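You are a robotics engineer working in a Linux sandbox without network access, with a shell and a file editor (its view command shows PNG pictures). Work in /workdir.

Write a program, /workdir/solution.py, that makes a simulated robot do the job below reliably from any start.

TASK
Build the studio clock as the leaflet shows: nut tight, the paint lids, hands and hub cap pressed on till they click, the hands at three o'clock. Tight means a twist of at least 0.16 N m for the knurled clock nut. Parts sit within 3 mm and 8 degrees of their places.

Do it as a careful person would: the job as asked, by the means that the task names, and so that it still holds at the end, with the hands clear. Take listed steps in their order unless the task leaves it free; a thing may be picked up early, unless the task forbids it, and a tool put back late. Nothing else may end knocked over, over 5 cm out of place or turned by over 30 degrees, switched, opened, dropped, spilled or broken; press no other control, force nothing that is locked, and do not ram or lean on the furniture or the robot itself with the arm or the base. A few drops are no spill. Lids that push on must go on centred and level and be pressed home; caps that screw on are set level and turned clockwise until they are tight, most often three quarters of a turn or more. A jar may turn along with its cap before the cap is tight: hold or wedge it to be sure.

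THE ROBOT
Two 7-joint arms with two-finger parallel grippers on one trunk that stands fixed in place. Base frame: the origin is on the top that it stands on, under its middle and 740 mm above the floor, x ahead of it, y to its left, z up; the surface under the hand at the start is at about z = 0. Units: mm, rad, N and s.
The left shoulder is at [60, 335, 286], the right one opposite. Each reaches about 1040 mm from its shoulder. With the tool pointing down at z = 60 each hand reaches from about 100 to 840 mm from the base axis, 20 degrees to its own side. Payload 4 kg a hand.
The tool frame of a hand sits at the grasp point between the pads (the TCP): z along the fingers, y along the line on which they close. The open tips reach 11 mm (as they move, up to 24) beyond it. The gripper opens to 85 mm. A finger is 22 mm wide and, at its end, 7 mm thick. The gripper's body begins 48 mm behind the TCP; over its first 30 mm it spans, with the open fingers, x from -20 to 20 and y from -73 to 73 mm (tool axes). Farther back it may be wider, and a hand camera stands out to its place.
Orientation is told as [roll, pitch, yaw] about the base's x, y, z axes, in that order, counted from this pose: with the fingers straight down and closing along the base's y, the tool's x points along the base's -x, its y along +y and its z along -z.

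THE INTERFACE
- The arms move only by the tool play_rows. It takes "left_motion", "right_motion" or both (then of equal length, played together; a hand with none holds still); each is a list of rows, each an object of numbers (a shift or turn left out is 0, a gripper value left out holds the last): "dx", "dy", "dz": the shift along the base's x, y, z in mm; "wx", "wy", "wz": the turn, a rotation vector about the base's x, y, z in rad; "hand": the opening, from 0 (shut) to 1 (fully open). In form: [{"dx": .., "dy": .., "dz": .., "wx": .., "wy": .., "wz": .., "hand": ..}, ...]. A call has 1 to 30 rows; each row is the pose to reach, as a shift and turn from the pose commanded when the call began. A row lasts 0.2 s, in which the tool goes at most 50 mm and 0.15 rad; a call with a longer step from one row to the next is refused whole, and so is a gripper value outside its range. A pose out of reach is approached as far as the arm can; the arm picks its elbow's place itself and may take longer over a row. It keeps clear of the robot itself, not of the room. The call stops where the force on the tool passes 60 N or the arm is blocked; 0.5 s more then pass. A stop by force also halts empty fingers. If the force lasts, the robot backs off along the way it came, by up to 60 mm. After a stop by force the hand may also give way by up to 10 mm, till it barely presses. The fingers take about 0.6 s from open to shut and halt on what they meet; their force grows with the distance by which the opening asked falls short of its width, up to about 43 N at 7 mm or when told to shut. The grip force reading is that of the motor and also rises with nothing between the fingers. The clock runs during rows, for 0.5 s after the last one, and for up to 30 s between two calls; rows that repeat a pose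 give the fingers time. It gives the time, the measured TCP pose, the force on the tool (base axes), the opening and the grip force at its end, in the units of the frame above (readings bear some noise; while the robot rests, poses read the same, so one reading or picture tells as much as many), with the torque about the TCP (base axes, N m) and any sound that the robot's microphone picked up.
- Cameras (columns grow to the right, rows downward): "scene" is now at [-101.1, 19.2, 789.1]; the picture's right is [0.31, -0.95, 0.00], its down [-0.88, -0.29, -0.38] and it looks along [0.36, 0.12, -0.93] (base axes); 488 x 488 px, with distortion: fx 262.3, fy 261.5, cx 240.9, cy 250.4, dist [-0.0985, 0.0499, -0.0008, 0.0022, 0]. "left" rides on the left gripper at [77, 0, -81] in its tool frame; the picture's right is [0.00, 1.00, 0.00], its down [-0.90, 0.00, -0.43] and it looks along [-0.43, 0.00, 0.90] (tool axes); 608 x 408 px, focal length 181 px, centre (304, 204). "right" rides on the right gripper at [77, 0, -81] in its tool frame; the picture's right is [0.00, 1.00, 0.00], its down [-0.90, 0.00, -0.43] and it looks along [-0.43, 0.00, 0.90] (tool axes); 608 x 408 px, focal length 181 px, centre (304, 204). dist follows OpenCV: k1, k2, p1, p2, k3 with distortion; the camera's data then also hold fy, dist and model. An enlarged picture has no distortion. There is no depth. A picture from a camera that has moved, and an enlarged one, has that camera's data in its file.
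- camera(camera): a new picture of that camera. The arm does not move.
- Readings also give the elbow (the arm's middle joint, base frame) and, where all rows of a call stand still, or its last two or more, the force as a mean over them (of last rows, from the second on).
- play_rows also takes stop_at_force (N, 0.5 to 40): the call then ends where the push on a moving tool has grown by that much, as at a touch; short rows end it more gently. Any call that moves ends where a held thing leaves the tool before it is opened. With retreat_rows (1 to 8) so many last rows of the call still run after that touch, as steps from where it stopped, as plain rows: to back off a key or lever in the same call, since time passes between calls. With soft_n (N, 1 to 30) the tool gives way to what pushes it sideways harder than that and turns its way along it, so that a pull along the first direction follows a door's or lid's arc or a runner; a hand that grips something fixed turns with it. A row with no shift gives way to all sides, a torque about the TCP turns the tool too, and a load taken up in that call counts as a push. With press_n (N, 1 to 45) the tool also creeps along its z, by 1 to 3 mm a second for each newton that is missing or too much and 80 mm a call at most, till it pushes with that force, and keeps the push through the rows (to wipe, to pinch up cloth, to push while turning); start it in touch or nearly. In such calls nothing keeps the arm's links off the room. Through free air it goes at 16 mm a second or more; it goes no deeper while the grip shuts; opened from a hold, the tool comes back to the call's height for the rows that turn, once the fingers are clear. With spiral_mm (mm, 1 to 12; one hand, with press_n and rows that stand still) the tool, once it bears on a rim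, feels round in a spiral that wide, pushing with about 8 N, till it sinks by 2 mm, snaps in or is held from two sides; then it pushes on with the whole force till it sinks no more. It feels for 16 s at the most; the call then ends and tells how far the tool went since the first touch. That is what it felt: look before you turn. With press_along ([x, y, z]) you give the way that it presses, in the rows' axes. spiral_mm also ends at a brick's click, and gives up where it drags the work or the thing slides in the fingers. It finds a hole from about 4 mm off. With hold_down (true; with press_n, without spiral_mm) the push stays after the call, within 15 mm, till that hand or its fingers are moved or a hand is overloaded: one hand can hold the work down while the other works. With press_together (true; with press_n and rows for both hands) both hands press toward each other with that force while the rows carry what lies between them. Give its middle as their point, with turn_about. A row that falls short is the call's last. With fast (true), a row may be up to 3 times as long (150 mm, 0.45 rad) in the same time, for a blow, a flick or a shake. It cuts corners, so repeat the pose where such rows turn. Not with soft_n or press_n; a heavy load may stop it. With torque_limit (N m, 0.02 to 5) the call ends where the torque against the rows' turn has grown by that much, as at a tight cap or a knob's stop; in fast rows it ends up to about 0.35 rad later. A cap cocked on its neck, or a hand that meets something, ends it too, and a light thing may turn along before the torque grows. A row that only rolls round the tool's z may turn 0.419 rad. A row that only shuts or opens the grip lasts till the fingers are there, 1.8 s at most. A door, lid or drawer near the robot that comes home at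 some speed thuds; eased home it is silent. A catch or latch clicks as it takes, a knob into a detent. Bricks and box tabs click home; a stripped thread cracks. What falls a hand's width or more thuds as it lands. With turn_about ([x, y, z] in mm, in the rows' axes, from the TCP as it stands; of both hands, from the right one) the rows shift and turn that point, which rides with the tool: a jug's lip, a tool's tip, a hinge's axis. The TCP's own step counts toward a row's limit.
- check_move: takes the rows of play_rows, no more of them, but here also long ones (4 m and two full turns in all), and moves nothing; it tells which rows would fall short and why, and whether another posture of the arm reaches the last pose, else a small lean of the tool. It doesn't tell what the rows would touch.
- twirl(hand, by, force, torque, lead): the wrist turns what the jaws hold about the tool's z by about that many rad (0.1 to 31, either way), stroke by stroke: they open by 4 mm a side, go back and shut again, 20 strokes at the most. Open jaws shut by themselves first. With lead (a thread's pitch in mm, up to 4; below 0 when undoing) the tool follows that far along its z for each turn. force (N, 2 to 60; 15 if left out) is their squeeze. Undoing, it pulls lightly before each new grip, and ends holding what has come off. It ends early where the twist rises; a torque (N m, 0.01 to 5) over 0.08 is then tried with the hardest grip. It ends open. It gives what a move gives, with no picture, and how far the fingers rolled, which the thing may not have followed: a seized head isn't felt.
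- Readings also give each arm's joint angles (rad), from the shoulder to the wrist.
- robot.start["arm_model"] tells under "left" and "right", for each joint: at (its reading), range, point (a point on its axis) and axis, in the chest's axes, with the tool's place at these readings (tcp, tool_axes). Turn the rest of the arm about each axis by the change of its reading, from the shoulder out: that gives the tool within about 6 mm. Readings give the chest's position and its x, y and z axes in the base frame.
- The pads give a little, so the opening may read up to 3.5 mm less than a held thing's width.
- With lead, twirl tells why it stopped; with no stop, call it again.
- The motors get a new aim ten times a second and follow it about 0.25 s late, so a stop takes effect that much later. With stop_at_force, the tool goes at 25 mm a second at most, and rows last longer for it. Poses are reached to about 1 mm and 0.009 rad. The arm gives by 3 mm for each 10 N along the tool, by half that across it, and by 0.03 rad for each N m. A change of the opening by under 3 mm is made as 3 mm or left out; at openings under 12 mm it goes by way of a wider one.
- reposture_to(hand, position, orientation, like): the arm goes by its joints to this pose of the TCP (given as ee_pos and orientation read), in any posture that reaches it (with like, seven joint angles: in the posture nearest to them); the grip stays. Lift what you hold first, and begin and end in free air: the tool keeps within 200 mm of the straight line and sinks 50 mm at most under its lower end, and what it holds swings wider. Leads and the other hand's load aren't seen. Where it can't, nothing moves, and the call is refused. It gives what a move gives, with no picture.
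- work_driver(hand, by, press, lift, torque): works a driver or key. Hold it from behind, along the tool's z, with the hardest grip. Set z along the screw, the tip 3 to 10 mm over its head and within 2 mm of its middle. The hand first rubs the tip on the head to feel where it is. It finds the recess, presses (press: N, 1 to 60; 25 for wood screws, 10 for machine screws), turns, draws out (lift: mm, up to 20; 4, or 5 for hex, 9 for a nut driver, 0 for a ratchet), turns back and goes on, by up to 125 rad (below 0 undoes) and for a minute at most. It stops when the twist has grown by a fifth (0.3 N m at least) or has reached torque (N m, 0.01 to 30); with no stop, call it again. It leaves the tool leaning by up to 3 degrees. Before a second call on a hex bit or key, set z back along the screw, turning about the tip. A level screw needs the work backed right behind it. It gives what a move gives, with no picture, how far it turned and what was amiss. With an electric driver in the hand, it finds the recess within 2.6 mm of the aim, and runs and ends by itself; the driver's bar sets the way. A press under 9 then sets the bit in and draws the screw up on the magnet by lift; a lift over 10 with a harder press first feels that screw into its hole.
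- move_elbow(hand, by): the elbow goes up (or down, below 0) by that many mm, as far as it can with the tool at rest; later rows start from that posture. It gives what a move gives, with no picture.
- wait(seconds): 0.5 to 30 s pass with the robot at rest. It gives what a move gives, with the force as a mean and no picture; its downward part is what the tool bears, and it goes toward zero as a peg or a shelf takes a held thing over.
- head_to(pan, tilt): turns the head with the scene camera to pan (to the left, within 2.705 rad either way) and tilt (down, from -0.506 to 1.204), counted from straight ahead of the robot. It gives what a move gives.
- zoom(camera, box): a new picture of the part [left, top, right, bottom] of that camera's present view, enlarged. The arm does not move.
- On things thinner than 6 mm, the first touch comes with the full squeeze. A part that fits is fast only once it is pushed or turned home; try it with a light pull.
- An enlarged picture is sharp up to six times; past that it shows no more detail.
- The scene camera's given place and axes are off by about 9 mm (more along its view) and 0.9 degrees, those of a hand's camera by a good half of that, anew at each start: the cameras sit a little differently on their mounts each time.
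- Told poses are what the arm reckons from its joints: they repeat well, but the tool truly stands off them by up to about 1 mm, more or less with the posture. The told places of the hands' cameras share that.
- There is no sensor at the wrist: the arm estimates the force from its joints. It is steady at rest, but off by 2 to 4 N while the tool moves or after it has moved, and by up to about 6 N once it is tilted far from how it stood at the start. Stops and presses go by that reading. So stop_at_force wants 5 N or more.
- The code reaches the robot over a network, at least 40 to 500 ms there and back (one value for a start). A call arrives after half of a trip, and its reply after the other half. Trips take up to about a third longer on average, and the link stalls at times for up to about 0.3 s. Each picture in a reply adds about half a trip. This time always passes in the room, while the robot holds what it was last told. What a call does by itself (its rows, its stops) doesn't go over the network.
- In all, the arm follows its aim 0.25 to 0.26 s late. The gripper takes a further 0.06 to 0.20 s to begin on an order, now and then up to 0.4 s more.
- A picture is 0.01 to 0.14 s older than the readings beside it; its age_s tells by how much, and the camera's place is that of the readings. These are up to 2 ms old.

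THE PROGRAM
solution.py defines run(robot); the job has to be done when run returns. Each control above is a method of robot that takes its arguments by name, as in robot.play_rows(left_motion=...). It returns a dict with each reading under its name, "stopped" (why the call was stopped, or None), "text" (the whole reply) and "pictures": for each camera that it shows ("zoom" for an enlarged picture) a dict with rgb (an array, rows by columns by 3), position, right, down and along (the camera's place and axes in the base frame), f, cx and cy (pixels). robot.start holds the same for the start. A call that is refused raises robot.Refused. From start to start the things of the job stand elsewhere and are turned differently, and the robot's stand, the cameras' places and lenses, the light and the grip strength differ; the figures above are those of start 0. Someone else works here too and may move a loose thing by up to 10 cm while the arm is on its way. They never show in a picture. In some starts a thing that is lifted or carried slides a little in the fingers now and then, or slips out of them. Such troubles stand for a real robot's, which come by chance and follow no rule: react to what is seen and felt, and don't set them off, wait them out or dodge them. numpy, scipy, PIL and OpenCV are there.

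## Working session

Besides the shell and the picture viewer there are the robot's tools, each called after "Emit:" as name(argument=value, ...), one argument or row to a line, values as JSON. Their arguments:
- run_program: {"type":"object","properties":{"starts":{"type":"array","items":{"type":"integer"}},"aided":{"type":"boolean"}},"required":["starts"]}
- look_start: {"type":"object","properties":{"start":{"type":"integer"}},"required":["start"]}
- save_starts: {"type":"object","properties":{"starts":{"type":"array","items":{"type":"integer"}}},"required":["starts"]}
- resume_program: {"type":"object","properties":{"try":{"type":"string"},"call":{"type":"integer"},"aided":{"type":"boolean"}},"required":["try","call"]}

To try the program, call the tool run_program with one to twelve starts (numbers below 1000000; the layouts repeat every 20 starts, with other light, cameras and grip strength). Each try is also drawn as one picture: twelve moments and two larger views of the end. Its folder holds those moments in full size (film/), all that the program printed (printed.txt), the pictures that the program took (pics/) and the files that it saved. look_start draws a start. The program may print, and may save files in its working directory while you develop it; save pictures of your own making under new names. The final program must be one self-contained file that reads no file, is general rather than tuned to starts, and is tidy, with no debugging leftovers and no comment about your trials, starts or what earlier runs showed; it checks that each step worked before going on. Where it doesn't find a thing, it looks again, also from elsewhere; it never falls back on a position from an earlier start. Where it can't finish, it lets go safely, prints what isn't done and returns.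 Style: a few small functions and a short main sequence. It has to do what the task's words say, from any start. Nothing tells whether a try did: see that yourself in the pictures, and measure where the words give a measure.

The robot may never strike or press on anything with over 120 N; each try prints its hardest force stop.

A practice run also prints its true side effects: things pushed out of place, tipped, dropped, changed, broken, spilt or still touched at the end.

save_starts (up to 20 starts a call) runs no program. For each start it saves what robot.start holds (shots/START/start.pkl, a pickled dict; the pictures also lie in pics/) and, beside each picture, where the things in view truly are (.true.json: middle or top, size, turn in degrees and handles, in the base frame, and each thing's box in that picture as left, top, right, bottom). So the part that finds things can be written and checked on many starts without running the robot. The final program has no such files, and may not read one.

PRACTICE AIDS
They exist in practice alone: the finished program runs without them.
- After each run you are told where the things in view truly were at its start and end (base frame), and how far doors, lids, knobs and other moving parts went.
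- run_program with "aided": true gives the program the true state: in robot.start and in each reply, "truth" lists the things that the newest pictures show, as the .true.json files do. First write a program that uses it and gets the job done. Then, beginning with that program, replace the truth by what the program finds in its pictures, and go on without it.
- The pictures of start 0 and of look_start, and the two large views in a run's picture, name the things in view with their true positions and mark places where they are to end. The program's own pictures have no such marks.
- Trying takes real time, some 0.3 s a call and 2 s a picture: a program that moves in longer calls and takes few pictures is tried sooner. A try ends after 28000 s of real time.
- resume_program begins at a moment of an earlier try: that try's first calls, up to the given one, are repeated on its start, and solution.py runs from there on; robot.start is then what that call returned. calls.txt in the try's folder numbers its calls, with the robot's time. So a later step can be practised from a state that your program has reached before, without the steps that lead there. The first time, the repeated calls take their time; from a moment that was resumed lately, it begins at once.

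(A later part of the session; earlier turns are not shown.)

```bash
cd /workdir && cat src/10_geometry.py src/15_parts.py src/17_colours.py src/18_kit.py
```

```text
"""Builds the studio clock. Units: mm, rad, N. Poses are 4 x 4 matrices in the base frame."""
import itertools
from contextlib import suppress
from dataclasses import dataclass, replace
from functools import cached_property

import cv2
import numpy as np
from scipy.ndimage import binary_opening, distance_transform_edt, map_coordinates
from scipy.optimize import least_squares
from scipy.spatial.transform import Rotation

PI = np.pi


class Trouble(Exception):
    """A step did not work."""


# ---------------------------------------------------------------- poses

def pose(x=0.0, y=0.0, z=0.0, yaw=0.0, pitch=0.0, roll=0.0):
    (a, b, c), (p, q, r) = np.cos([yaw, pitch, roll]).tolist(), np.sin([yaw, pitch, roll]).tolist()
    return np.array([[a * b, a * q * r - p * c, a * q * c + p * r, x],
                     [p * b, p * q * r + a * c, p * q * c - a * r, y],
                     [-q, b * r, b * c, z], [0, 0, 0, 1]], float)


def nudge(step):
    """The pose that a shift and a rotation vector make."""
    frame = pose(*step[:3])
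    frame[:3, :3] = Rotation.from_rotvec(step[3:6]).as_matrix()
    return frame


def shifted(frame, step, axes=np.eye(3)):
    """A pose after a shift and a turn about its own origin, both told in the given axes."""
    step = np.asarray(step, float)
    return pose(*frame[:3, 3]) @ nudge(np.r_[axes @ step[:3], axes @ step[3:6]]) @ pose(*-frame[:3, 3]) @ frame


def apply(frame, points):
    return np.asarray(points, float) @ frame[:3, :3].T + frame[:3, 3]


def xy(frame):
    return frame[:2, 3]


def heading(frame):
    return np.arctan2(frame[1, 0], frame[0, 0])


def lean(frame):
    return np.arccos(np.clip(frame[2, 2], -1, 1))


def wrap(angle):
    return (angle + PI) % (2 * PI) - PI


def length(vectors):
    return np.linalg.norm(vectors, axis=-1)


def direction(angle):
    return np.stack([np.cos(angle), np.sin(angle)], -1)


# ---------------------------------------------------------------- shapes

def circle(radius, z, centre=(0.0, 0.0), count=48):
    points = centre + radius * direction(np.arange(count) * 2 * PI / count)
    return np.c_[points, np.full(count, z)]


def turned(*profile):
    """A convex solid of revolution from (radius, z) pairs."""
    return np.vstack([circle(radius, z) for radius, z in profile])


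def box(xs, ys, zs):
    return np.array([(x, y, z) for x in xs for y in ys for z in zs], float)


def block(xs, ys, zs, chamfer):
    """A box with its edges taken off."""
    sides = np.array([xs, ys, zs], float)
    return np.vstack([box(*sides + np.outer(inset, (chamfer, -chamfer))) for inset in 1 - np.eye(3)])


def rod(z, *profile):
    """A convex round rod along x from (radius, x) pairs."""
    return turned(*profile)[:, [2, 0, 1]] + [0, 0, z]


class Shape:
    """What shows of a thing: convex solids (later ones in front), rims (with the sign of their step in
    brightness) and the two ends of bores that one sees through."""

    def __init__(self, solids=(), rims=(), bores=()):
        self.solids, self.rims, self.bores = list(solids), list(rims), list(bores)
        self.points = np.vstack(self.solids + [rim for rim, _ in self.rims])
        self.bulk = np.vstack([self.points, self.points * (1, 1, 0)])
        self.size = max(length(self.points[:, :2]))
        self.centre = np.array([0, 0, self.points[:, 2].max() / 2])

    def resting(self, frame, spot, ground):
        """The pose, turned as this one, in which the centre is above a spot and the lowest point on the ground."""
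        return pose(*spot - apply(frame, self.centre)[:2], ground - self.foot(frame)) @ frame

    def foot(self, frame):
        return apply(frame, self.bulk)[:, 2].min()


def clock_hand(hub, bore, reach):
    """A clock hand that points along x."""
    shank = rod(2.6, (2, -18.3), (2.6, -6), (2.8, reach - 9), (2, reach - 4.5), (0.2, reach))
    return Shape([shank, turned((hub, 0), (hub, 7.3), (hub - 0.5, 7.8))], [(circle(bore, 7.8), 0)])


def ring(outer, inner, height):
    return Shape([turned((outer, 0), (outer, height))], bores=[(circle(inner, 0), circle(inner, height))])


# ---------------------------------------------------------------- the parts' shapes

# The clock's frame: x toward three o'clock, y toward twelve, the origin under the shaft.
POCKET_SIDE = [(28.8, -28.8), (28.8, -13.05), (46.1, -13.05), (46.1, 13.05), (28.8, 13.05), (28.8, 28.8),
               (9.8, 28.8), (9.8, 40)]
POCKET = np.array([(x, y, 20) for x, y in POCKET_SIDE] + [(-x, y, 20) for x, y in POCKET_SIDE[::-1]])
BOARD = [(-102 * share, 11 * share, 107.5 - 30.5 * share) for share in np.linspace(0, 1, 5)]    # the palette as discs
PINS = [(36, 45), (-36, 45)]
WELLS = {hour: 80 * direction(PI / 2 - hour * PI / 6) for hour in range(1, 13)}
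SHAFT = [turned((4.9, 16), (4.9, 37), (3.9, 39)), turned((3.0, 39), (3.0, 47), (2.4, 48)),
         turned((1.7, 48), (1.7, 60), (0.8, 62))]
FREE_THREAD = 33.0      # the angle by which the nut spins down before it can bear on the washer

BACK = Shape([turned((100, 0), (100, 20))], [(POCKET, 1)])
SUNK_MOVEMENT = Shape(SHAFT, [(circle(3, 16, (0, 33.5)), -1)])
MOVEMENT = Shape([block((-8.6, 8.6), (27, 38.5), (0, 15.4), 0.5), block((-27.6, 27.6), (-27.6, 27.6), (0, 15.8), 1), *SHAFT],
                 SUNK_MOVEMENT.rims)
PALETTE = Shape(rims=[(circle(12.35, 8, well), 1) for well in WELLS.values()]
                + [(circle(3.1, 8, pin), 1) for pin in PINS] + [(circle(4.8, 8), 1)])
GASKET, WASHER = ring(12.6, 5.35, 2), ring(10.6, 5.35, 1.3)
NUT = Shape(rims=[(circle(10.2, 10), 0), (circle(5.2, 10), 1)])
LID = Shape([turned((9.1, 15), (9.1, 17.8), (1.5, 21.2)), turned((10.4, 0), (11.5, 1.2), (11.8, 6), (11.8, 15.8), (11, 17))],
            [(circle(10.35, 17), 0)])
HOUR_HAND, MINUTE_HAND = clock_hand(7.8, 3.2, 48), clock_hand(6.8, 1.95, 65)
CAP = Shape([turned((6.2, 0), (6.4, 8.9), (3.5, 11.5))])


def squeezed_gasket(opening):
    squash = max(0, 1 - opening / 25.2)
    return Shape([GASKET.solids[0] * (1 + 0.2 * squash, 1 - squash, 1)],
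                 bores=[[end * (1, 1 - 1.65 * squash, 1) for end in GASKET.bores[0]]])


# ---------------------------------------------------------------- colours

# As they show once a picture is balanced so that the table has its colour.
TABLE = (150, 175, 150)
COLOURS = [("table", TABLE), ("table", (95, 113, 96)), ("wood", (177, 142, 92)), ("wood", (140, 108, 70)),
           ("slate", (93, 109, 113)), ("rubber", (168, 81, 64)), ("brass", (224, 187, 73)), ("brass", (150, 115, 35)),
           ("brass", (226, 215, 105)), ("brass", (226, 220, 145)),
           ("yellow", (234, 220, 62)), ("orange", (219, 138, 59)), ("red", (196, 62, 54)), ("pink", (232, 124, 161)),
           ("purple", (143, 85, 155)), ("blue", (60, 108, 175)), ("teal", (52, 159, 152)), ("green", (147, 200, 74)),
           ("brown", (113, 80, 58)), ("black", (55, 56, 54)), ("grey", (132, 138, 135)), ("white", (232, 239, 223))]
GROUND, UNSEEN = "table wood", len(COLOURS)


def among(colours):
    """For each of the known colours, whether it is one of these; a half for what is out of sight."""
    return np.array([name in colours.split() for name, _ in COLOURS] + [0.5])


def hue_and_tone(rgb):
    red, green, blue = np.moveaxis(np.log(np.asarray(rgb, np.float32) + 20), -1, 0)
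    return np.stack([red - green, blue - green, 0.1 * (red + green + blue)], -1)


def colour_labels(rgb):
    """For each pixel, the number of the nearest of the known colours."""
    rgb = cv2.GaussianBlur(rgb, (0, 0), 0.8)
    red, blue, tone = np.moveaxis(hue_and_tone(rgb), -1, 0)
    greenish = (abs(red + blue + 0.26) < 0.13) & (abs(red - blue) < 0.22) & (tone > 1.35)
    table = np.median(rgb[greenish], 0) if greenish.mean() > 0.02 else TABLE
    known = hue_and_tone([colour for _, colour in COLOURS])
    return np.argmax(hue_and_tone(rgb * np.divide(TABLE, table)) @ known.T - np.sum(known ** 2, 1) / 2, -1)


def dots(z, *spots):
    return np.array([(x, y, z) for x, y in spots], float)


def rings(z, *radii):
    return np.vstack([circle(radius, z, count=12) for radius in radii])


# Marks tell a thing by the colours at points of it; the first point is the one to search for.
def lid_marks(colour):
    return [(colour, rings(17, 0, 4, 7.5)), (GROUND, rings(8.5, 17, 19)), (GROUND, rings(8.5, 23, 27))]


def hand_marks(tip, reach):
    return [(tip, box((reach - 7, reach - 9, reach - 5), [0], [4])), ("black", box(range(-10, reach - 26, 4), [0], [5])),
            ("black grey", rings(7, 4.5)), (GROUND, box((-16, 15, 25, 35), (-7.5, 7.5), [2]))]


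BACK_MARKS = [("slate", dots(20, (0, -70))), ("slate", rings(20, 70, 90)), (GROUND, rings(10, 120))]
MOVEMENT_MARKS = [("black", box((18, -18, -22, 22), (-20, -10, 10, 20), [16])),
                  ("black grey slate", box((-6, 6), (30, 34), [15])),
                  (GROUND, dots(10, (-23, 37), (23, 37), (-18, 40), (18, 40))), (GROUND, rings(8, 50))]
PALETTE_MARKS = [("wood", dots(8, (-52, 0))), ("wood", rings(8, 30, 100)), ("wood", box((-115, -165), (-15, 0, 15), [8])),
                 ("table", dots(8, (-140, 12), (-195, 0), (-140, 92), (-150, -85), (122, 0), (0, 125), (0, -125)))]
GASKET_MARKS = [("rubber red", rings(2, 8, 10.5)), ("wood brown black", rings(2, 1.5)), (GROUND + " brown", rings(0, 17))]
WASHER_MARKS = [("brass yellow", rings(1, 7.5, 8.5)), ("wood brown black", rings(1, 1.5)), (GROUND + " brown", rings(0, 15))]
NUT_MARKS = [("white grey", rings(10, 7.5, 8.5)), ("black brown slate wood", rings(10, 1.5)), (GROUND, rings(5, 19))]
CAP_MARKS = [("brass", dots(7, (0, 0))), ("brass yellow white", rings(7, 2, 4.5)),
             (GROUND, rings(5, 10.5, 12)), (GROUND, rings(5, 15, 18))]


# ---------------------------------------------------------------- the kit

def angles(count):
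    return np.arange(count) * 2 * PI / count


@dataclass(eq=False)
class Part:
    name: str
    shape: Shape
    marks: list
    seat: np.ndarray            # its place in the clock's frame
    width: float = 0.0          # between the pads
    gape: float = 0.0           # the opening that lets it go
    tip: float = 0.0            # how high above its foot the finger tips end
    squeeze: float = 0.0        # the opening asked while it is held
    middle: tuple = (0, 0, 5)   # the point between the pads, before the turn of the grip
    grips: tuple = tuple(angles(24))
    grounds: tuple = (0, 8)     # the heights at which it may lie, the likeliest first
    yaws: int = 1               # how many turns to try when looking for it
    keyed: bool = False         # whether its turn matters
    leans: tuple = ()           # the angles from upright at which it may also come to rest
    fuss: float = 5             # the cost of fitting it with the tool tilted


def lid(colour, hour):
    return Part(colour + " lid", LID, lid_marks(colour), pose(*WELLS[hour], 24.2), 23.3, 30, 9, middle=(0, 0, 13),
                leans=(0.35, PI / 2, 2.65, PI))


back = Part("back", BACK, BACK_MARKS, pose(), grounds=(0,), keyed=True)
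movement = Part("movement", MOVEMENT, MOVEMENT_MARKS, pose(z=4), 55, 64, grips=(PI / 2, -PI / 2), yaws=24, keyed=True,
                leans=(0.15,), fuss=30)
gasket = Part("gasket", GASKET, GASKET_MARKS, pose(z=20), 22.5, 36, -4.5, 22, (0, 0, 1), grounds=(16, 8, 0))
palette = Part("palette", PALETTE, PALETTE_MARKS, pose(z=21.5), 66, 73, -4.5, 0, (69.3, 0, 5),
               grips=tuple(angles(12)[3:10]), grounds=(29.5, 0), yaws=36, keyed=True)
washer = Part("washer", WASHER, WASHER_MARKS, pose(z=29.7), 22.4, 32, -3.5, 18, (0, 0, 1), grounds=(16, 8, 0))
nut = Part("nut", NUT, NUT_MARKS, pose(z=30.7), 21.5, 29, 1.5, grounds=(8, 0), leans=(0.25, 0.55), fuss=40)
lids = [lid(colour, hour) for colour, hour in zip(
    "pink red orange yellow green teal blue purple white grey black brown".split(), (3, 2, 1, 12, 7, 6, 5, 4, 11, 10, 9, 8))]
hour_hand = Part("hour hand", HOUR_HAND, hand_marks("red rubber", 48), pose(z=43.7), 16.3, 24, 1.7,
                 grips=(0, PI), grounds=(8, 0), yaws=72, keyed=True)
minute_hand = Part("minute hand", MINUTE_HAND, hand_marks("blue", 65), pose(z=52.3, yaw=PI / 2), 14.3, 22, 1.7,
                   grips=(0, PI), grounds=(8, 0), yaws=72, keyed=True)
hands = [hour_hand, minute_hand]
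cap = Part("hub cap", CAP, CAP_MARKS, pose(z=60.5), 13.3, 21, 1.7, leans=(0.5, PI / 2, 2.5, PI))
stem = replace(movement, width=9.8, gape=24, tip=20, middle=(0, 0, 26), grips=tuple(angles(24)))  # the movement by its shaft
STEPS = [movement, gasket, palette, washer, nut, *lids, *hands, cap]


def columns(built):
    """The clock with these parts on it as upright cylinders, in rows of x, y, radius and height."""
    rows = [(0, 0, 100, 17)] + [(0, 0, 11, 66)] * (movement in built) + [(*disc, 26) for disc in BOARD] * (palette in built)
    rows += [(*xy(part.seat), 12, 45) for part in lids if part in built]
    rows += [(*xy(part.seat @ pose(x)), 5, 58) for part in hands if part in built for x in np.arange(-15, part.shape.size, 6)]
    return np.array(rows)


def face(built):
    """What shows of the clock once these parts are on it."""
    if palette not in built:
        return BACK
    top = 28.8 if nut in built else 29.6
    return Shape([apply(part.seat, turned((12.35, 4.6), (11.8, 15.3), (11.2, 16.5))) for part in lids if part in built],
                 [(circle(12.35, top, xy(part.seat)), 1) for part in lids if part not in built]
                 + [(circle(3.1, top, pin), 1) for pin in PINS])
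```

```bash
cd /workdir && cat src/20_vision.py src/25_finding.py
```

```text
# ---------------------------------------------------------------- pictures

class View:
    """A picture with its camera; mount is the camera's true pose relative to the told one."""

    def __init__(self, picture, mount=np.eye(4)):
        self.rgb = np.asarray(picture["rgb"], np.float32)
        self.focal, self.middle = picture["f"], np.array([picture["cx"], picture["cy"]])
        self.told = pose(*picture["position"])
        axes = np.array([picture["right"], picture["down"], picture["along"]]).T
        self.told[:3, :3] = Rotation.from_matrix(axes).as_matrix()
        self.camera = self.told @ mount
        self.blockers = []
        self.blurs = {}

    def project(self, points):
        local = (points - self.camera[:3, 3]) @ self.camera[:3, :3]
        return self.middle + self.focal * local[..., :2] / np.maximum(local[..., 2:], 1.0)

    def on_level(self, pixels, z):
        """Where the rays of these pixels meet a level plane."""
        flat = (np.asarray(pixels, float) - self.middle) / self.focal
        rays = np.concatenate([flat, np.ones_like(flat[..., :1])], -1) @ self.camera[:3, :3].T
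        return self.camera[:3, 3] + rays * (z - self.camera[2, 3]) / np.minimum(rays[..., 2:], -0.05)

    def scale(self, point):
        """Pixels for a millimetre at that point."""
        return self.focal / max((point - self.camera[:3, 3]) @ self.camera[:3, 2], 1.0)

    def shows(self, pixels, margin=3):
        return np.all((pixels > margin) & (pixels < np.array(self.rgb.shape[1::-1]) - 1 - margin), -1)

    def sample(self, pixels, blur=1.0):
        if blur not in self.blurs:
            self.blurs[blur] = cv2.GaussianBlur(self.rgb, (0, 0), blur)
        grid = np.clip(pixels, -9, 999).astype(np.float32)
        return cv2.remap(self.blurs[blur], grid, None, cv2.INTER_LINEAR, borderMode=cv2.BORDER_REPLICATE)

    @cached_property
    def labels(self):
        labels = colour_labels(self.rgb).astype(np.uint8)
        for solid in self.blockers:
            cv2.fillConvexPoly(labels, self.contour(solid).astype(np.int32), UNSEEN)
        return labels

    def has(self, colours, points):
        """Which points have one of these colours; a half where they are out of sight."""
        pixels = self.project(points)
        columns, rows = np.moveaxis(np.clip(pixels + 0.5, 0, np.array(self.labels.shape[::-1]) - 1).astype(int), -1, 0)
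        return among(colours)[np.where(self.shows(pixels, 0), self.labels[rows, columns], UNSEEN)]

    def hull(self, points):
        return cv2.convexHull(self.project(points).astype(np.float32), returnPoints=False)[:, 0]

    def contour(self, points):
        return cv2.convexHull(self.project(points).astype(np.float32))[:, 0]


def spread(view, frame, loop, spacing):
    """Points spaced evenly along a closed line in the picture, with its outward normals there."""
    loop = np.vstack([loop, loop[:1]])
    pixels = view.project(apply(frame, loop))
    steps = np.diff(pixels, axis=0)
    run = np.r_[0, np.cumsum(length(steps))]
    at = np.linspace(0, run[-1], int(np.clip(run[-1] / spacing, 10, 90)), endpoint=False) + 1e-3
    points = np.stack([np.interp(at, run, column) for column in loop.T], 1)
    along = steps[np.clip(np.searchsorted(run, at) - 1, 0, len(steps) - 1)]
    sense = np.sign(np.sum(pixels[:-1, 0] * pixels[1:, 1] - pixels[1:, 0] * pixels[:-1, 1]))
    return points, sense * along[:, ::-1] * [1, -1] / np.maximum(length(along)[:, None], 1e-9)


def inside(pixels, hull, margin):
    """Which pixels lie within a hull that is widened by the margin."""
    result = np.all((pixels > hull.min(0) - margin) & (pixels < hull.max(0) + margin), 1)
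    result[result] = [cv2.pointPolygonTest(hull, tuple(pixel), True) > -margin for pixel in pixels[result]]
    return result


def outline(view, shape, frame):
    """The edges of a shape that should be in sight: own points, normals in the picture, signs of the step."""
    solids = [apply(frame, solid) for solid in shape.solids]
    hulls = [view.contour(solid) for solid in solids]
    lines = [(solid[view.hull(solids[i])], 0, hulls[i + 1:], None) for i, solid in enumerate(shape.solids)]
    elevation = (view.camera[:3, 3] - frame[:3, 3]) @ frame[:3, 2]
    lines += [(rim, sign, [], None) for rim, sign in shape.rims if elevation > rim[0, 2] + 25]
    lines += [(ends[i], 0, [], view.contour(apply(frame, ends[1 - i]))) for ends in shape.bores for i in (0, 1)]
    blockers = [view.contour(solid) for solid in view.blockers]
    found = []
    for loop, sign, covers, window in lines:
        points, normals = spread(view, frame, loop, 6.0)
        pixels = view.project(apply(frame, points))
        seen = view.shows(pixels, 6) & (window is None or inside(pixels, window, 0.3))
        for hull in covers + blockers:
            seen &= ~inside(pixels, hull, 3)
        found.append((points[seen], normals[seen], np.full(seen.sum(), sign)))
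    return [np.concatenate(column) for column in zip(*found)]


def contrast(inner, outer, signs):
    """Strength of a colour step, relative to the brightness; none where its sign is wrong."""
    step = outer - inner
    strength = length(step) / (length(outer + inner) / 2 + 90)
    return np.where(signs * step.sum(-1) < 0, 0.0, strength)


def search(view, shape, frame, reach, turn=0.0, plane=np.eye(3)):
    """The shift and turn in a plane, within reach, that lays the outline best on the picture's edges."""
    scale = view.scale(frame[:3, 3])
    size = shape.size
    step = max(reach / 8, 1.5 / scale)
    while True:
        blur = round(max(1.0, 0.6 * step * scale), 1)
        ticks = np.arange(-np.ceil(reach / step), np.ceil(reach / step) + 1) * step
        shifts = box(ticks, ticks, [0]) @ plane.T
        turns = np.ceil(turn * size / step / 1.5)
        best = (-1.0, frame)
        for angle in np.linspace(-turn, turn, 2 * int(turns) + 1):
            trial = shifted(frame, np.r_[0, 0, 0, 0, 0, angle], plane)
            points, normals, signs = outline(view, shape, trial)
            if len(points) < 8:
                continue
            pixels = view.project(apply(trial, points) + shifts[:, None])
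            steps = contrast(view.sample(pixels - blur * normals, blur), view.sample(pixels + blur * normals, blur), signs)
            scores = np.mean(steps / (steps + 0.08), 1)
            if scores.max() > best[0]:
                best = (scores.max(), pose(*shifts[scores.argmax()]) @ trial)
        frame = best[1]
        if step * scale < 2.5:
            return frame
        reach, turn, step = 1.5 * step, min(turn, 2 * step / size), step / 2.5


def edges(view, shape, frame, reach):
    """For each point of the outline, the strongest edge within reach (pixels) along its normal."""
    points, normals, signs = outline(view, shape, frame)
    if len(points) < 8:
        return points, normals, normals, np.zeros(len(points), bool)
    pixels = view.project(apply(frame, points))
    offsets = np.arange(-reach - 1.5, reach + 1.6, 0.5)
    colours = view.sample(pixels[:, None] + normals[:, None] * offsets[:, None])
    steps = length(colours[:, 4:] - colours[:, :-4]) * (contrast(colours[:, :-4], colours[:, 4:], signs[:, None]) > 0)
    rows, peak = np.arange(len(points)), np.clip(steps.argmax(1), 1, steps.shape[1] - 2)
    before, top, after = (steps[rows, peak + k] for k in (-1, 0, 1))
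    fine = offsets[peak + 2] + 0.25 * (before - after) / np.minimum(before - 2 * top + after, -1e-6)
    return points, normals, pixels + normals * fine[:, None], (top >= np.maximum(before, after)) & (top > 7)


def adjust(views, shape, place, slack, reaches=(5, 3, 2.5)):
    """Fits numbers, each known to within its slack, to the edges; place turns them into the shape's pose.

    Gives the numbers and the share of the outline that lies on edges."""
    def misses(numbers):
        frame = place(numbers * slack)
        return np.concatenate([np.sum((view.project(apply(frame, points[found])) - pixels[found]) * normals[found], 1)
                               for view, (points, normals, pixels, found) in zip(views, matches)])

    def costs(numbers):
        miss = misses(numbers)
        return np.r_[np.sign(miss) * np.sqrt(np.log1p((3 * miss / reach) ** 2)) / 2, numbers]

    numbers = np.zeros(len(slack))
    for reach in reaches:
        frame = place(numbers * slack)
        matches = [edges(view, shape, frame, reach) for view in views]
        numbers = least_squares(costs, numbers, x_scale="jac", max_nfev=15).x
    return numbers * slack, np.sum(np.abs(misses(numbers)) < 1.3) / max(sum(len(m[0]) for m in matches), 25)


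def locate(view, shape, guess, reach, turn=0.0, rise=0.0, tip=0.0):
    """The pose of a shape near a guess, and the share of its outline that the picture confirms."""
    frame = search(view, shape, guess, reach, turn)
    slack = np.array([3, 3, rise, tip, tip, min(turn, 0.1)])
    numbers, share = adjust([view], shape, lambda numbers: shifted(frame, numbers), slack)
    return shifted(frame, numbers), share


def locate_held(view, shape, guess, hand, turn):
    """The pose of a shape that may have slid along the pads and turned on them, and the share that is confirmed."""
    pads = hand[:3, [2, 0, 1]]
    frame = search(view, shape, pose(*3 * pads[:, 0]) @ guess, 7, turn, pads[:, [0, 2, 2]] * (1, 0.2, 1))
    slack = np.array([3, 0.1, 0.5, 0.01, 0.01, 0.005 + turn / 8])
    numbers, share = adjust([view], shape, lambda numbers: shifted(frame, numbers, pads), slack)
    return shifted(frame, numbers, pads), share


def calibrate(views, shape, frames):
    """The camera's mount with which all views show the shape in one place, that place, and the share confirmed."""
    def place(numbers):
        for view in views:
            view.camera = view.told @ mount @ nudge(numbers[:6])
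        return middle @ pose(numbers[6], numbers[7], 0, numbers[8])

    def costs(numbers):
        points = apply(place(numbers * slack), shape.points)
        misses = [(view.project(points) - pixels).ravel() / 10 for view, pixels in zip(views, seen)]
        return np.concatenate([*misses, numbers])

    seen = [view.project(apply(frame, shape.points)) for view, frame in zip(views, frames)]
    mount, middle = np.linalg.inv(views[0].told) @ views[0].camera, pose(*xy(frames[0]), 0, heading(frames[0]))
    slack = np.array([6, 6, 6, 0.012, 0.012, 0.012, 20, 20, 0.1])
    numbers = least_squares(costs, np.zeros(9)).x * slack
    mount, middle = mount @ nudge(numbers[:6]), place(numbers)
    numbers, share = adjust(views, shape, place, slack / 2)
    return mount @ nudge(numbers[:6]), place(numbers), share


def spot(view, marks, ground, yaws):
    """Level poses at which a thing's marks fit the picture, each with its score, the best first."""
    colours, points = marks[0]
    size = max(length(points[:, :2]).max() for _, points in marks)
    stride = int(np.clip(size * view.focal / view.camera[2, 3] / 16, 1, 12))
    pixels = np.argwhere(among(colours)[view.labels[::stride, ::stride]] == 1)[:, ::-1] * stride
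    anchors = view.on_level(pixels, ground + points[0, 2])
    anchors = anchors[length(anchors - view.camera[:3, 3]) < 1400]
    trials = []
    for yaw in yaws:
        turn = pose(yaw=yaw)
        places = anchors - apply(turn, points[0])
        scores = np.ones(len(places))
        for names, marked in marks:
            scores = scores * view.has(names, places[:, None] + apply(turn, marked)).mean(1)
            places, scores = places[scores > 0.15], scores[scores > 0.15]
        trials.append(np.c_[places, np.full(len(places), yaw), scores])
    trials, found = np.vstack(trials), []
    while len(trials) and len(found) < 3:
        best = trials[trials[:, 4].argmax()]
        near = length(trials[:, :2] - best[:2]) < size
        alike = trials[near & (trials[:, 4] > 0.9 * best[4]) & (trials[:, 3] == best[3])]
        found.append((best[4], pose(*alike.mean(0)[:4])))
        trials = trials[~near]
    return found


# ---------------------------------------------------------------- finding things

@dataclass
class Sighting:
    score: float
    frame: np.ndarray
    view: View


def fit(view, marks, frame):
    return np.prod([view.has(colours, apply(frame, points)).mean() for colours, points in marks])


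def pin_holes(view, frame):
    """How much darker a palette in this pose is where its pin holes should be."""
    def tone(radius):
        return view.sample(view.project(apply(frame, [circle(radius, 8, pin, 12) for pin in PINS]))).mean()

    return 1 - tone(2.4) / tone(7)


def right_way_round(view, frame, before=None):
    """The palette's wells look the same at every hour; its outline tells the turn, with its pin holes or its turn before."""
    def score(trial):
        hint = pin_holes(view, trial) if before is None else 0.15 * (abs(wrap(heading(trial) - before)) < PI / 12)
        return fit(view, palette.marks, trial) + hint

    return max((frame @ pose(yaw=yaw) for yaw in angles(12)), key=score)


def sightings(view, part, ground, before=None):
    """Where a picture may show the part, judged by its colours and its outline; before is its last known pose."""
    found, guesses = [], spot(view, part.marks, ground, angles(part.yaws))
    if part.keyed and before is not None:
        guesses.append((fit(view, part.marks, before), before))
    for colours, guess in guesses:
        turn = PI if part in (back, movement) else 0.2 * part.keyed
        frame, share = locate(view, part.shape, guess, 3 + part.shape.size / 8, turn, rise=4)
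        score = share * (1 + colours) / 2 if part is palette or guess is before else colours * (1 + share) / 2
        found.append(Sighting(score, right_way_round(view, frame) if part is palette else frame, view))
    return found


def likeliest(found, near):
    """The best of some sightings; those near the given pose count for more."""
    return max(found, key=lambda seen: seen.score - length(xy(seen.frame) - xy(near)) / 3000, default=None)


def at_level(view, frame, z):
    """The level pose at this height that looks the same from the camera."""
    return pose(*view.on_level(view.project(frame[:3, 3]), z), heading(frame))


def crossing(views, points):
    """The point nearest to the lines of sight to these points."""
    rays = [point - view.camera[:3, 3] for view, point in zip(views, points)]
    across = [np.eye(3) - np.outer(ray, ray) / (ray @ ray) for ray in rays]
    return np.linalg.solve(sum(across), sum(matrix @ point for matrix, point in zip(across, points)))


def stray(z, grounds):
    """How unlikely it is that a thing's lowest point is at this height."""
    return 0.06 * max(min(abs(z + 0.7 - ground) for ground in grounds) - 1.5, 0)


def wrong_end(view, part, frame):
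    """How unlikely this pose is by the end that it shows: a lid's underside is plain, its top has a rim."""
    ray = view.camera[:3, 3] - apply(frame, part.shape.centre)
    facing = ray @ frame[:3, 2] / length(ray)
    if part not in lids or abs(facing) < 0.35:
        return 0.0
    z, outer = (17.3, 10.1) if facing > 0 else (0, 8.1)
    face_points = apply(frame, [circle(radius, z, count=24) for radius in np.arange(2, outer, 0.5)])
    tones = view.sample(view.project(face_points), 2.0).sum(-1)
    plain = np.abs(np.diff(tones, 2, 0)).max(0).mean() < 0.038 * (tones.mean() + 60)
    return 0.4 * (plain == (facing > 0))


def tumbled(views, part, upright, grounds):
    """The upright, leaning or lying pose that best fits a picture from above and a close one, and its score."""
    shape, found = Shape(part.shape.solids) if part.shape.solids else part.shape, []
    ground = min(grounds, key=lambda ground: abs(ground - upright[2, 3]))
    for angle, toward in [(0, 0), *itertools.product(part.leans, angles(8))]:
        guess = shape.resting(shifted(upright, [0, 0, 0, *angle * direction(toward), 0]), xy(upright), ground)
        above, share_above = locate(views[0], shape, guess, 6, 0.1 if part.keyed else 0.4, tip=0.05)
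        close, share = locate(views[1], shape, above, 7, 0.1, rise=4, tip=0.15)
        centres = [apply(frame, shape.centre) for frame in (above, close)]
        frame = pose(*crossing(views, centres) - centres[1]) @ close
        doubt = stray(shape.foot(frame), grounds) + wrong_end(views[1], part, close) + 0.05 * (angle > 0)
        found.append((frame, np.sqrt(share_above * share) - doubt))
    return max(found, key=lambda pair: pair[1])


class Table:
    """Where the top was seen to be bare, and where the leaflets and the wall stand."""
    CELL = 8.0
    GRID = np.stack(np.meshgrid(np.arange(-160, 960, CELL), np.arange(-1200, 1600, CELL), [0.0], indexing="ij"), -1)[:, :, 0]

    def __init__(self, views, low):
        seen = np.any([view.has("table", self.GRID) == 1 for view in views], 0)
        self.bare = cv2.medianBlur(seen.astype(np.uint8), 3) > 0
        self.wall = np.percentile(self.GRID[self.bare][:, 0], 99.5)
        tall = ~self.bare & (self.GRID[..., 0] > LANE + 70)
        for frame in low:
            tall &= length(self.GRID[..., :2] - xy(frame)) > 125
        tall = binary_opening(tall, np.ones((7, 18)))
        self.from_tall = (distance_transform_edt(~tall) - distance_transform_edt(tall)) * self.CELL

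    def read(self, chart, points):
        cells = (points[..., :2] - self.GRID[0, 0, :2]) / self.CELL
        return map_coordinates(chart, np.moveaxis(cells, -1, 0), order=1, mode="nearest")

    def room(self, points, taken, spared):
        """How far the points are from all that lies on the top; taken and spared are (spot, radius) pairs."""
        bare = self.bare.copy()
        for discs, value in ((spared, True), (taken, False)):
            for middle, radius in discs:
                bare[length(self.GRID[..., :2] - middle) < radius] = value
        return self.read(distance_transform_edt(bare) * self.CELL, points)

    def clearance(self, points):
        """How far points in the air are from the wall and from the leaflets, which lean back."""
        return np.minimum(self.read(self.from_tall, points - 0.55 * points[:, 2:] * [1, 0, 0]), self.wall - points[:, 0])
```

```bash
cd /workdir && cat src/30_arm.py src/40_bench.py
```

```text
# ---------------------------------------------------------------- arms

DOWN = np.diag([-1.0, 1.0, -1.0, 1.0])
LENS = np.array([77.0, 0.0, -81.0])
LENS_AXES = np.array([[0, 1, 0], [-0.903, 0, -0.43], [-0.43, 0, 0.903]])
ROW_KEYS = ("dx", "dy", "dz", "wx", "wy", "wz")
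CARRY = 90.0    # height of the finger tips on the way
LANE = 330.0    # long ways keep this near to the robot, off the leaflet
BODY = np.vstack([box((-20, 20), (-73, 0, 73), [-48]), box((-45, 60, 100), (-30, 30), (-70, -110)),
                  box([0], (-50, 50), [-300])])
PALM = box((-20, 20), (-45, 45), (-32, -72))
# The robot's own mast, with the bracket at its foot, and its shoulders: middle and radius.
POSTS = [((0, 0), 48), ((-70, 0), 45), ((48, 0), 35), ((60, 335), 55), ((60, -335), 55)]


def stance_at(spot, z, yaw, tilt=0.0):
    """A stance: where the shut finger tips end, a yaw that counts whole turns, and a tilt about the closing line."""
    return np.array([spot[0], spot[1], z, yaw, tilt], float)


def tool(stance):
    """The tool's pose in a stance."""
    x, y, z, yaw, tilt = stance
    return pose(x, y, z + 11 * abs(np.sin(tilt)), yaw, tilt) @ DOWN @ pose(z=-24)


def stance_of(frame, yaw_near):
    """The stance for a pose of the tool."""
    yaw = np.arctan2(-frame[0, 1], frame[1, 1])
    tilt = np.arctan2(frame[2, 0], -frame[2, 2])
    end = apply(frame, (0, 0, 24))
    return stance_at(end, end[2] - 11 * abs(np.sin(tilt)), yaw_near + wrap(yaw - yaw_near), tilt)


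def raised(stance, by):
    return stance + np.array([0, 0, by, 0, 0])


def at_height(stance, z):
    return raised(stance, z - stance[2])


def finger(opening, side):
    """One finger's hull in the tool frame."""
    end, pad = np.interp(opening, [0, 25, 35, 56, 73, 85], [24, 23.7, 22.8, 19.7, 15.5, 11]), opening / 2
    section = [(11, 0, end), (11, 7.5, end), (13, 14, end - 8), (18, 36, end - 62), (11, 0, end - 38)]
    return np.array([(sign * x, side * (pad + y), z) for x, y, z in section for sign in (1, -1)])


def finger_skin(opening):
    """Points on the lower part of both fingers, in the tool frame."""
    end = finger(opening, 1)[0, 2]
    return np.vstack([box(np.linspace(-half, half, 5), side * (opening / 2 + np.linspace(0, thick, 3)), [end - rise])
                      for half, thick, rise in ((11, 7.5, 0), (13, 14, 8), (14, 19, 20), (15, 24, 32)) for side in (1, -1)])


def outside(value, low, high):
    return np.maximum(0, np.maximum(low - value, value - high))


def from_posts(points):
    return min(length(points[..., :2] - middle).min() - radius for middle, radius in POSTS)


class Arm:
    def __init__(self, robot, side):
        self.robot, self.side = robot, side
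        self.sign = 1 if side == "left" else -1
        self.shoulder = np.array([60.0, 335.0 * self.sign])
        self.front = self.shoulder + (320, 0)
        self.mount, self.calibrated, self.parked = np.eye(4), False, False
        self.clicked = False    # whether the part at hand was heard to snap home
        self.load = None        # the pose of a held part in the tool's frame
        self.source = None      # the stance in which it was taken
        self.read(robot.start)
        self.rejoin(2 * PI * self.sign * (self.joints[6] < 0))

    def read(self, reply):
        def value(name):
            return np.array(reply[f"{self.side}_{name}"])
        self.now = pose(*value("ee_pos"), *value("orientation")[::-1]) @ DOWN
        self.opening, self.joints = float(value("opening")), value("joint angles")
        self.force = length(value("contact_force"))
        self.clicked |= "snap" in reply.get("text", "").partition("heard")[2][:80]
        return reply

    def rejoin(self, yaw_near):
        """Takes the measured pose for the commanded one."""
        self.stance, self.aim = stance_of(self.now, yaw_near), self.now.copy()

    def height(self):
        return stance_of(self.now, 0.0)[2]

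    def bearing(self, spot):
        return np.arctan2(*(spot[:2] - self.shoulder)[::-1])

    def within(self, spot, near, far):
        """The nearest spot whose distance from the shoulder lies between near and far."""
        return self.shoulder + np.clip(length(spot[:2] - self.shoulder), near, far) * direction(self.bearing(spot))

    def yaw(self, spot, roll):
        """The yaw at which the wrist is rolled this far from its stop; it is at ease from 0.4 to 5.2."""
        return self.bearing(spot) + self.sign * roll

    def nearest_yaw(self, spot, *rolls):
        """The yaw that is nearest to the present one and has the wrist between two rolls."""
        return np.clip(self.stance[3], *sorted(self.yaw(spot, roll) for roll in rolls))

    def stance_for(self, frame):
        return stance_of(frame, self.yaw(frame[:3, 3], 2.8))

    def strain(self, stance):
        """How awkward a stance is: near 0 at ease, over 5 out of reach or in touch with the robot's own posts."""
        frame = tool(stance)
        wrist, body = apply(frame, (0, 0, -307)), apply(frame, BODY)
        roll = self.sign * (stance[3] - self.bearing(wrist))
        reach = outside(length(wrist[:2] - self.shoulder), 243, 700) / 4
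        bend = 5 * outside(roll, 0.4, 5.2) + 0.05 * abs(roll - 2.8) + 5 * outside(stance[4] * np.cos(roll), -0.6, 0.6)
        near = max(0, 25 - from_posts(body)) / 8 + max(0, 160 - length(wrist[:2] - self.shoulder * (1, -1))) / 20
        return reach + bend + near + max(0, 30 - body[:, 2].min()) / 5

    # Moving

    def play(self, rows, **options):
        return self.read(self.robot.play_rows(**{self.side + "_motion": rows}, **options))

    def row(self, stance):
        goal = tool(stance)
        turn = Rotation.from_matrix(goal[:3, :3] @ self.aim[:3, :3].T).as_rotvec()
        return dict(zip(ROW_KEYS, map(float, np.r_[goal[:3, 3] - self.aim[:3, 3], turn])))

    def line(self, stances, step, angle):
        """Stances at most a step and an angle apart that lead through the given ones."""
        way, last = [], self.stance
        for goal in stances:
            change = goal - last
            count = int(np.ceil(max(length(change[:3]) / step, length(change[3:]) / angle, 1e-9)))
            way += [last + change * k / count for k in range(1, count + 1)]
            last = goal
        return way

    def reaches(self, *stances):
        rows = [self.row(stance) for stance in self.line(stances, 400, 1.2)]
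        return "every row is in reach" in self.robot.check_move(**{self.side + "_motion": rows[:30]})["text"]

    def move(self, *stances, opening=None, step=40.0, angle=0.125, dwell=0, **options):
        """Goes through the stances in straight lines; tells why it did not arrive, if it didn't."""
        way = self.line(stances, step, angle)
        way += way[-1:] * dwell
        for first in range(0, len(way), 22):
            leg = way[first:first + 22]
            rows = [self.row(stance) for stance in leg]
            if opening is not None:
                rows[0]["hand"] = opening / 85
            stopped = self.play(rows, **options)["stopped"]
            miss = self.now[:3, 3] - tool(leg[-1])[:3, 3]
            slew = abs(wrap(stance_of(self.now, 0.0)[3] - leg[-1][3]))
            if stopped or length(miss) > (2 if first + 22 >= len(way) else 8) or slew > 0.05:
                self.rejoin(min(leg, key=lambda stance: np.abs((tool(stance) - self.now) * [99, 99, 99, 1]).sum())[3])
                return stopped or "fell short"
            self.stance, self.aim = leg[-1], pose(*miss / 4) @ tool(leg[-1])
        return None

    def go(self, *stances, **options):
        """Moves through free air; where it gets stuck up there, it backs off toward its own side."""
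        why = self.move(*stances, **options)
        if why == "fell short" and length(self.stance[:3] - stances[-1][:3]) < 25 and self.force < 10:
            why = self.move(stances[-1], **options)
        if why:
            if self.stance[2] > 76:
                self.move(stance_at(self.stance[:2] + np.clip(self.front - self.stance[:2], -50, 50), *self.stance[2:]))
            raise Trouble(f"the {self.side} arm was stopped: {why}")

    def route(self, start, goal):
        """A way through the air that keeps off the leaflet and leads round the robot's own posts."""
        start, goal = (at_height(stance, max(stance[2], CARRY)) for stance in (start, goal))
        if length(goal[:2] - start[:2]) < 130 and abs(goal[3] - start[3]) < 0.4:
            return [start, goal]
        way = np.linspace(start, goal, 7)
        way[:, 0], way[:, 4] = np.minimum(way[:, 0], LANE), np.clip(way[:, 4], -0.45, 0.45)
        wrists = 331 * np.sin(way[:, 4:]) * direction(way[:, 3])
        posts = [(np.tile(middle, (len(way), 1)), radius + 140) for middle, radius in POSTS]
        for middles, radius in [*posts, (self.shoulder - wrists, 255)]:
            depth = np.sqrt(np.maximum(radius ** 2 - (way[:, 1] - middles[:, 1]) ** 2, 0))
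            way[:, 0] = np.where(depth > 0, np.maximum(way[:, 0], middles[:, 0] + depth), way[:, 0])
        return [start, *way, goal]

    def travel(self, goal, **options):
        self.go(*self.route(self.stance, goal), goal, dwell=2, **options)

    def swing(self, spot, z, yaw):
        """Goes by the joints, high up, into the natural posture."""
        if self.stance[2] < 140:
            self.travel(stance_at(self.front, 150, self.nearest_yaw(self.front, 1, 4.6)))
        bearing = self.bearing(spot)
        like = [-self.sign * bearing, 0.3, 0.0, 1.6, 0.0, 1.3, PI - self.sign * (yaw - bearing)]
        self.read(self.robot.reposture_to(hand=self.side, position=tool(stance_at(spot, z, yaw))[:3, 3].tolist(),
                                          orientation=[0.0, 0.0, float(wrap(yaw))], like=[*map(float, like)]))
        self.rejoin(yaw)
        self.parked = False

    def park(self):
        if not self.parked:
            self.swing(self.shoulder + 420 * direction(1.2 * self.sign), 200, 2.7 * self.sign)
            self.parked = True

    def limber(self):
        """Comes down to the work, with the elbow up."""
        if self.stance[2] > 140 or self.joints[1] < 0.15 or abs(self.joints[2]) > 1.4:
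            self.swing(self.front, 150, 2.7 * self.sign)
            self.go(at_height(self.stance, CARRY + 20))

    def roll_to(self, yaw, **options):
        """Turns the upright tool about its own axis."""
        return self.move(stance_at(self.stance, self.stance[2], yaw), **{"angle": 0.39, **options})

    def lower(self, stance, force=9):
        """Lowers the tool until it is there or bears on something; gives the height that is left."""
        for _ in range(4):
            before = self.height()
            if not self.move(stance, step=4, dwell=2, stop_at_force=force) or self.height() > before - 1:
                break
        return self.height() - stance[2]

    def press(self, force, rows=8):
        """Pushes straight down, giving way to the sides."""
        self.play([{}] * rows, press_n=force, press_along=[0, 0, -1], soft_n=2)
        self.rejoin(self.stance[3])

    def ease(self):
        """Takes the strain of a push out of the arm."""
        self.press(1.5, rows=10)

    def grip(self, opening):
        for _ in range(6):
            if not self.play([{"hand": opening / 85}])["stopped"]:
                return
            self.rejoin(self.stance[3])
        raise Trouble(f"the {self.side} fingers do not get to their opening")

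    def look(self, point=None, radius=None):
        """A picture of the hand's camera, enlarged to a ball about a point."""
        zoom = 1.0
        if point is not None:
            ray = apply(np.linalg.inv(self.mount), LENS_AXES @ (apply(np.linalg.inv(self.now), point) - LENS))
            zoom = np.clip(204 * ray[2] / (180.6 * radius), 1, 6)
        if zoom < 1.1:
            picture = self.robot.camera(camera=self.side)["pictures"][self.side]
        else:
            whole = np.array([304.0, 204.0])
            middle = np.clip(whole + 180.6 * ray[:2] / ray[2], whole / zoom, 2 * whole - whole / zoom)
            corners = np.r_[middle - whole / zoom, middle + whole / zoom]
            picture = self.robot.zoom(camera=self.side, box=corners.tolist())["pictures"]["zoom"]
        view = View(picture, self.mount)
        view.blockers = [apply(self.now, solid) for solid in (PALM, finger(self.opening, 1), finger(self.opening, -1))]
        return view


# ---------------------------------------------------------------- what the robot knows of the bench

class Bench:
    def __init__(self, robot):
        self.robot = robot
        self.arms = [Arm(robot, "left"), Arm(robot, "right")]
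        self.arm = self.arms[0]     # the arm at work
        self.clock = None           # the clock's frame
        self.shaft = np.zeros(2)    # the shaft's place in that frame
        self.built = []             # the parts that are on the clock
        self.placed = None          # the part that was last let go at its seat
        self.wound = 0.0            # how far the nut has been turned down
        self.seen = {}              # the newest sighting of each loose part
        self.wary = False           # whether a try at the present part has failed
        self.doubts = []            # (part, spot) pairs at which taking the part has failed
        self.misses = []            # stances in which a grip has failed
        self.rail = None            # the pose of the rail that the gasket and the washer lie on
        self.table = None

    def use(self, arm):
        """Clears the way for one arm."""
        for other in self.arms:
            if other is not arm:
                other.park()
        self.arm = arm
        return arm

    def overlook(self, y):
        """Holds a hand's camera high above the table at this y."""
        arm = self.use(self.arms[0 if y > 100 else 1])
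        arm.swing(arm.within(np.array([LANE, y]), 390, 620), 300, arm.sign * PI / 2)
        return arm

    def wide_views(self):
        yield from map(View, self.robot.start["pictures"].values())
        for y in (250, 650, -150):
            yield self.overlook(y).look()

    def find_back(self):
        for view in self.wide_views():
            for score, frame in spot(view, back.marks, 0, [0]):
                if score > 0.75:
                    self.clock = frame
                    return
        raise Trouble("the clock's back is nowhere to be seen")

    def landmark(self, arm):
        """A loose round part that lies well for calibrating this arm's camera."""
        loose = [part for part in lids if part in self.seen] or [part for part in [cap] if part in self.seen]
        if not loose:
            raise Trouble(f"there is nothing to calibrate the {arm.side} camera on")
        return min(loose, key=lambda part: abs(length(xy(self.seen[part].frame) - arm.shoulder) - 470))

    def calibrate(self, arm, part):
        """Finds how the hand's camera sits, from views of one thing with the wrist rolled in steps."""
        guess = self.clock if part is back else self.seen[part].frame
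        self.use(arm).limber()
        for _ in range(4):
            middle, views, frames = arm.within(xy(guess), 250, 690), [], []
            for roll in np.linspace(0.6, 5.0, 5):
                stance = stance_at(middle, 75, arm.yaw(middle, roll))
                arm.go(stance, angle=0.39, dwell=2) if views else arm.travel(stance, opening=85)
                views.append(arm.look(guess[:3, 3], part.shape.size / 2 + 45))
                frame = self.glimpse(views[-1], part, guess, [frame[2, 3] for frame in frames[-1:]] or (0, -9, 9, -18, 18))
                if frame is None:
                    break
                frames.append(frame)
            else:
                mount, guess, share = calibrate(views, part.shape, frames)
                if share > 0.55:
                    arm.mount, arm.calibrated = mount, True
                    self.clock = guess if part is back else self.clock
                    return
            found = [Sighting(score, frame, None) for score, frame in spot(arm.look(), part.marks, 0, [0])]
            guess = likeliest(found, guess).frame if found else guess
        raise Trouble(f"the {arm.side} camera could not be calibrated")

    @staticmethod
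    def glimpse(view, part, guess, heights):
        """The pose of a thing near a guess, by a camera that is not yet calibrated."""
        for height in heights:
            found = likeliest(sightings(view, part, height), guess)
            if found and found.score > 0.4 and length(xy(found.frame) - xy(guess)) < 45:
                frame, share = locate(view, part.shape, found.frame, 2, 0.02 * part.keyed, rise=6, tip=0.01)
                if share > 0.55:
                    return frame
        return None

    def survey(self):
        """Looks over the table from above and notes where each loose part lies."""
        loose = [part for part in STEPS if part not in self.built]
        views, found = [], []
        for y in xy(self.clock)[1] + np.array([260, -100, -460]):
            arm = self.overlook(y)
            wide = arm.look()
            tiles = [self.masked(arm.look(np.array([x, y + side, 0]), 170)) for x in (160, 470) for side in (-110, 110)]
            views += [wide, *tiles]
            for part in loose:
                for view in [wide] if part is palette else tiles:
                    found += [(part, seen) for seen in sightings(view, part, part.grounds[0])]
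        found.sort(key=lambda pair: -self.belief(*pair))
        self.seen = {}
        for part, seen in found:
            free = all(length(xy(seen.frame) - xy(other.frame)) > 14 for other in self.seen.values())
            if part not in self.seen and seen.score > 0.2 and free:
                self.seen[part] = seen
        self.align_rings()
        self.table = Table(views, [self.clock] + [self.seen[part].frame for part in [palette] if part in self.seen])

    def belief(self, part, seen):
        """A sighting counts for more where the part lay before, and for less where it has misled."""
        def near(spot):
            return length(xy(seen.frame) - spot) < 14

        doubts = sum(what is part and near(spot) for what, spot in self.doubts)
        known = part in self.seen and near(xy(self.seen[part].frame))
        return seen.score - length(xy(seen.frame) - xy(self.clock)) / 3000 - 0.1 * doubts + 0.2 * known

    def doubt(self, part):
        """Gives up a sighting that has misled."""
        self.doubts.append((part, xy(self.seen.pop(part).frame)))

    def align_rings(self):
        """Notes the rail that the gasket and the washer lie on, and gives them its heading."""
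        lying = [self.seen[part] for part in (gasket, washer) if part in self.seen]
        if self.rail is None and len(lying) == 2:
            first, second = (xy(seen.frame) for seen in lying)
            self.rail = pose(*(first + second) / 2, 0, np.arctan2(*(second - first)[::-1]))
        for seen in lying * (self.rail is not None):
            seen.frame = pose(*seen.frame[:3, 3], heading(self.rail))

    def over_rail(self, points):
        if self.rail is None:
            return np.zeros(len(points), bool)
        return np.all(np.abs(apply(np.linalg.inv(self.rail), points)[:, :2]) < (42, 7), 1)

    def gap(self, points):
        """How far these points are from what the clock has at their heights."""
        rows, local = columns(self.built), apply(np.linalg.inv(self.clock), points)
        gaps = length(local[..., None, :2] - rows[:, :2]) - rows[:, 2]
        return np.where(local[..., 2:] < rows[:, 3], gaps, np.inf).min(-1)

    def grounds(self, part, frame):
        """The heights at which a part may lie there; a low one fits under the palette's rim."""
        if part is not palette and self.gap(frame[:3, 3] * (1, 1, 0)) < (5 if part in lids else -9):
            return (29 if palette in self.built else 20,)
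        return part.grounds

    def room(self, points, clock=True):
        """How far these points are from all that lies on the table, the clock included or not."""
        taken = [(xy(seen.frame), min(part.shape.size, 40)) for part, seen in self.seen.items()]
        discs = [(xy(self.clock @ pose(x, y)), radius) for x, y, radius, _ in columns(self.built)]
        if clock:
            return self.table.room(points, taken + [(spot, radius + 4) for spot, radius in discs], [])
        return self.table.room(points, taken, [(spot, radius + 22) for spot, radius in discs])

    def masked(self, view, parts=None):
        """Hides fitted parts in a picture, lest they be taken for others; by default all that stand on the palette."""
        for part in self.built[STEPS.index(washer):] if parts is None else parts:
            view.blockers.append(apply(self.seat(part), part.shape.bulk * (1.15, 1.15, 1)))
        return view

    def sight_clock(self, arm, hiding=(), turn=0.06):
        """Measures the clock's pose, and follows it if it was moved."""
        for _ in range(2):
            view = arm.look(self.clock[:3, 3] + (0, 0, 25), 85)
            view.blockers += hiding
            frame, share = locate(view, face([*self.built, self.placed]), self.clock, 5, turn, rise=1.5, tip=0.005)
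            if share > 0.45:
                self.clock = pose(*frame[:3, 3], heading(frame))
                return
            self.seek_clock(arm.look())
        raise Trouble("the clock is not where it was")

    def seek_clock(self, view):
        """Looks for the clock anywhere in a wide picture; tells whether it was found."""
        for whole in [back] * (palette not in self.built) + [palette] * (gasket in self.built):
            shape, unseat = face([*self.built, whole]), np.linalg.inv(whole.seat)
            guesses = [frame @ unseat for _, frame in spot(view, whole.marks, whole.seat[2, 3], angles(whole.yaws))]
            fits = [locate(view, shape, guess, 16, PI if whole is back else 0.27, rise=1.5)
                    for guess in [self.clock, *guesses] if length(xy(guess) - xy(self.clock)) < 150]
            frame, share = max(fits, key=lambda fit: fit[1])
            if share > 0.55:
                if whole is palette:
                    frame = right_way_round(view, frame @ whole.seat, heading(self.clock)) @ unseat
                    self.placed = self.placed if palette in self.built else palette
                self.clock = frame
                return True
        return False

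    def find_clock(self):
        """Looks for the clock from high above."""
        if not any(self.seek_clock(self.overlook(xy(self.clock)[1] + side).look()) for side in (0, 200, -200)):
            raise Trouble("the clock is nowhere to be seen")

    def sight_shaft(self, arm):
        """Measures where the shaft stands, for the movement has play in its pocket."""
        middle = xy(self.clock)
        self.use(arm).limber()
        arm.travel(stance_at(arm.within(middle, 240, 705), 80, arm.nearest_yaw(middle, 0.6, 5)), opening=45)
        self.sight_clock(arm)
        guess = self.clock @ pose(*self.shaft, 4)
        frame, share = locate(arm.look(guess[:3, 3] + (0, 0, 50), 15), Shape(SHAFT[1:]), guess, 2.5)
        if share > 0.4:
            self.shaft = xy(np.linalg.inv(self.clock) @ frame)

    def seat(self, part):
        """Where a part belongs."""
        on_shaft = part is not movement and part not in lids
        return self.clock @ pose(*self.shaft * on_shaft * (0.5 if part is palette else 1)) @ part.seat
```

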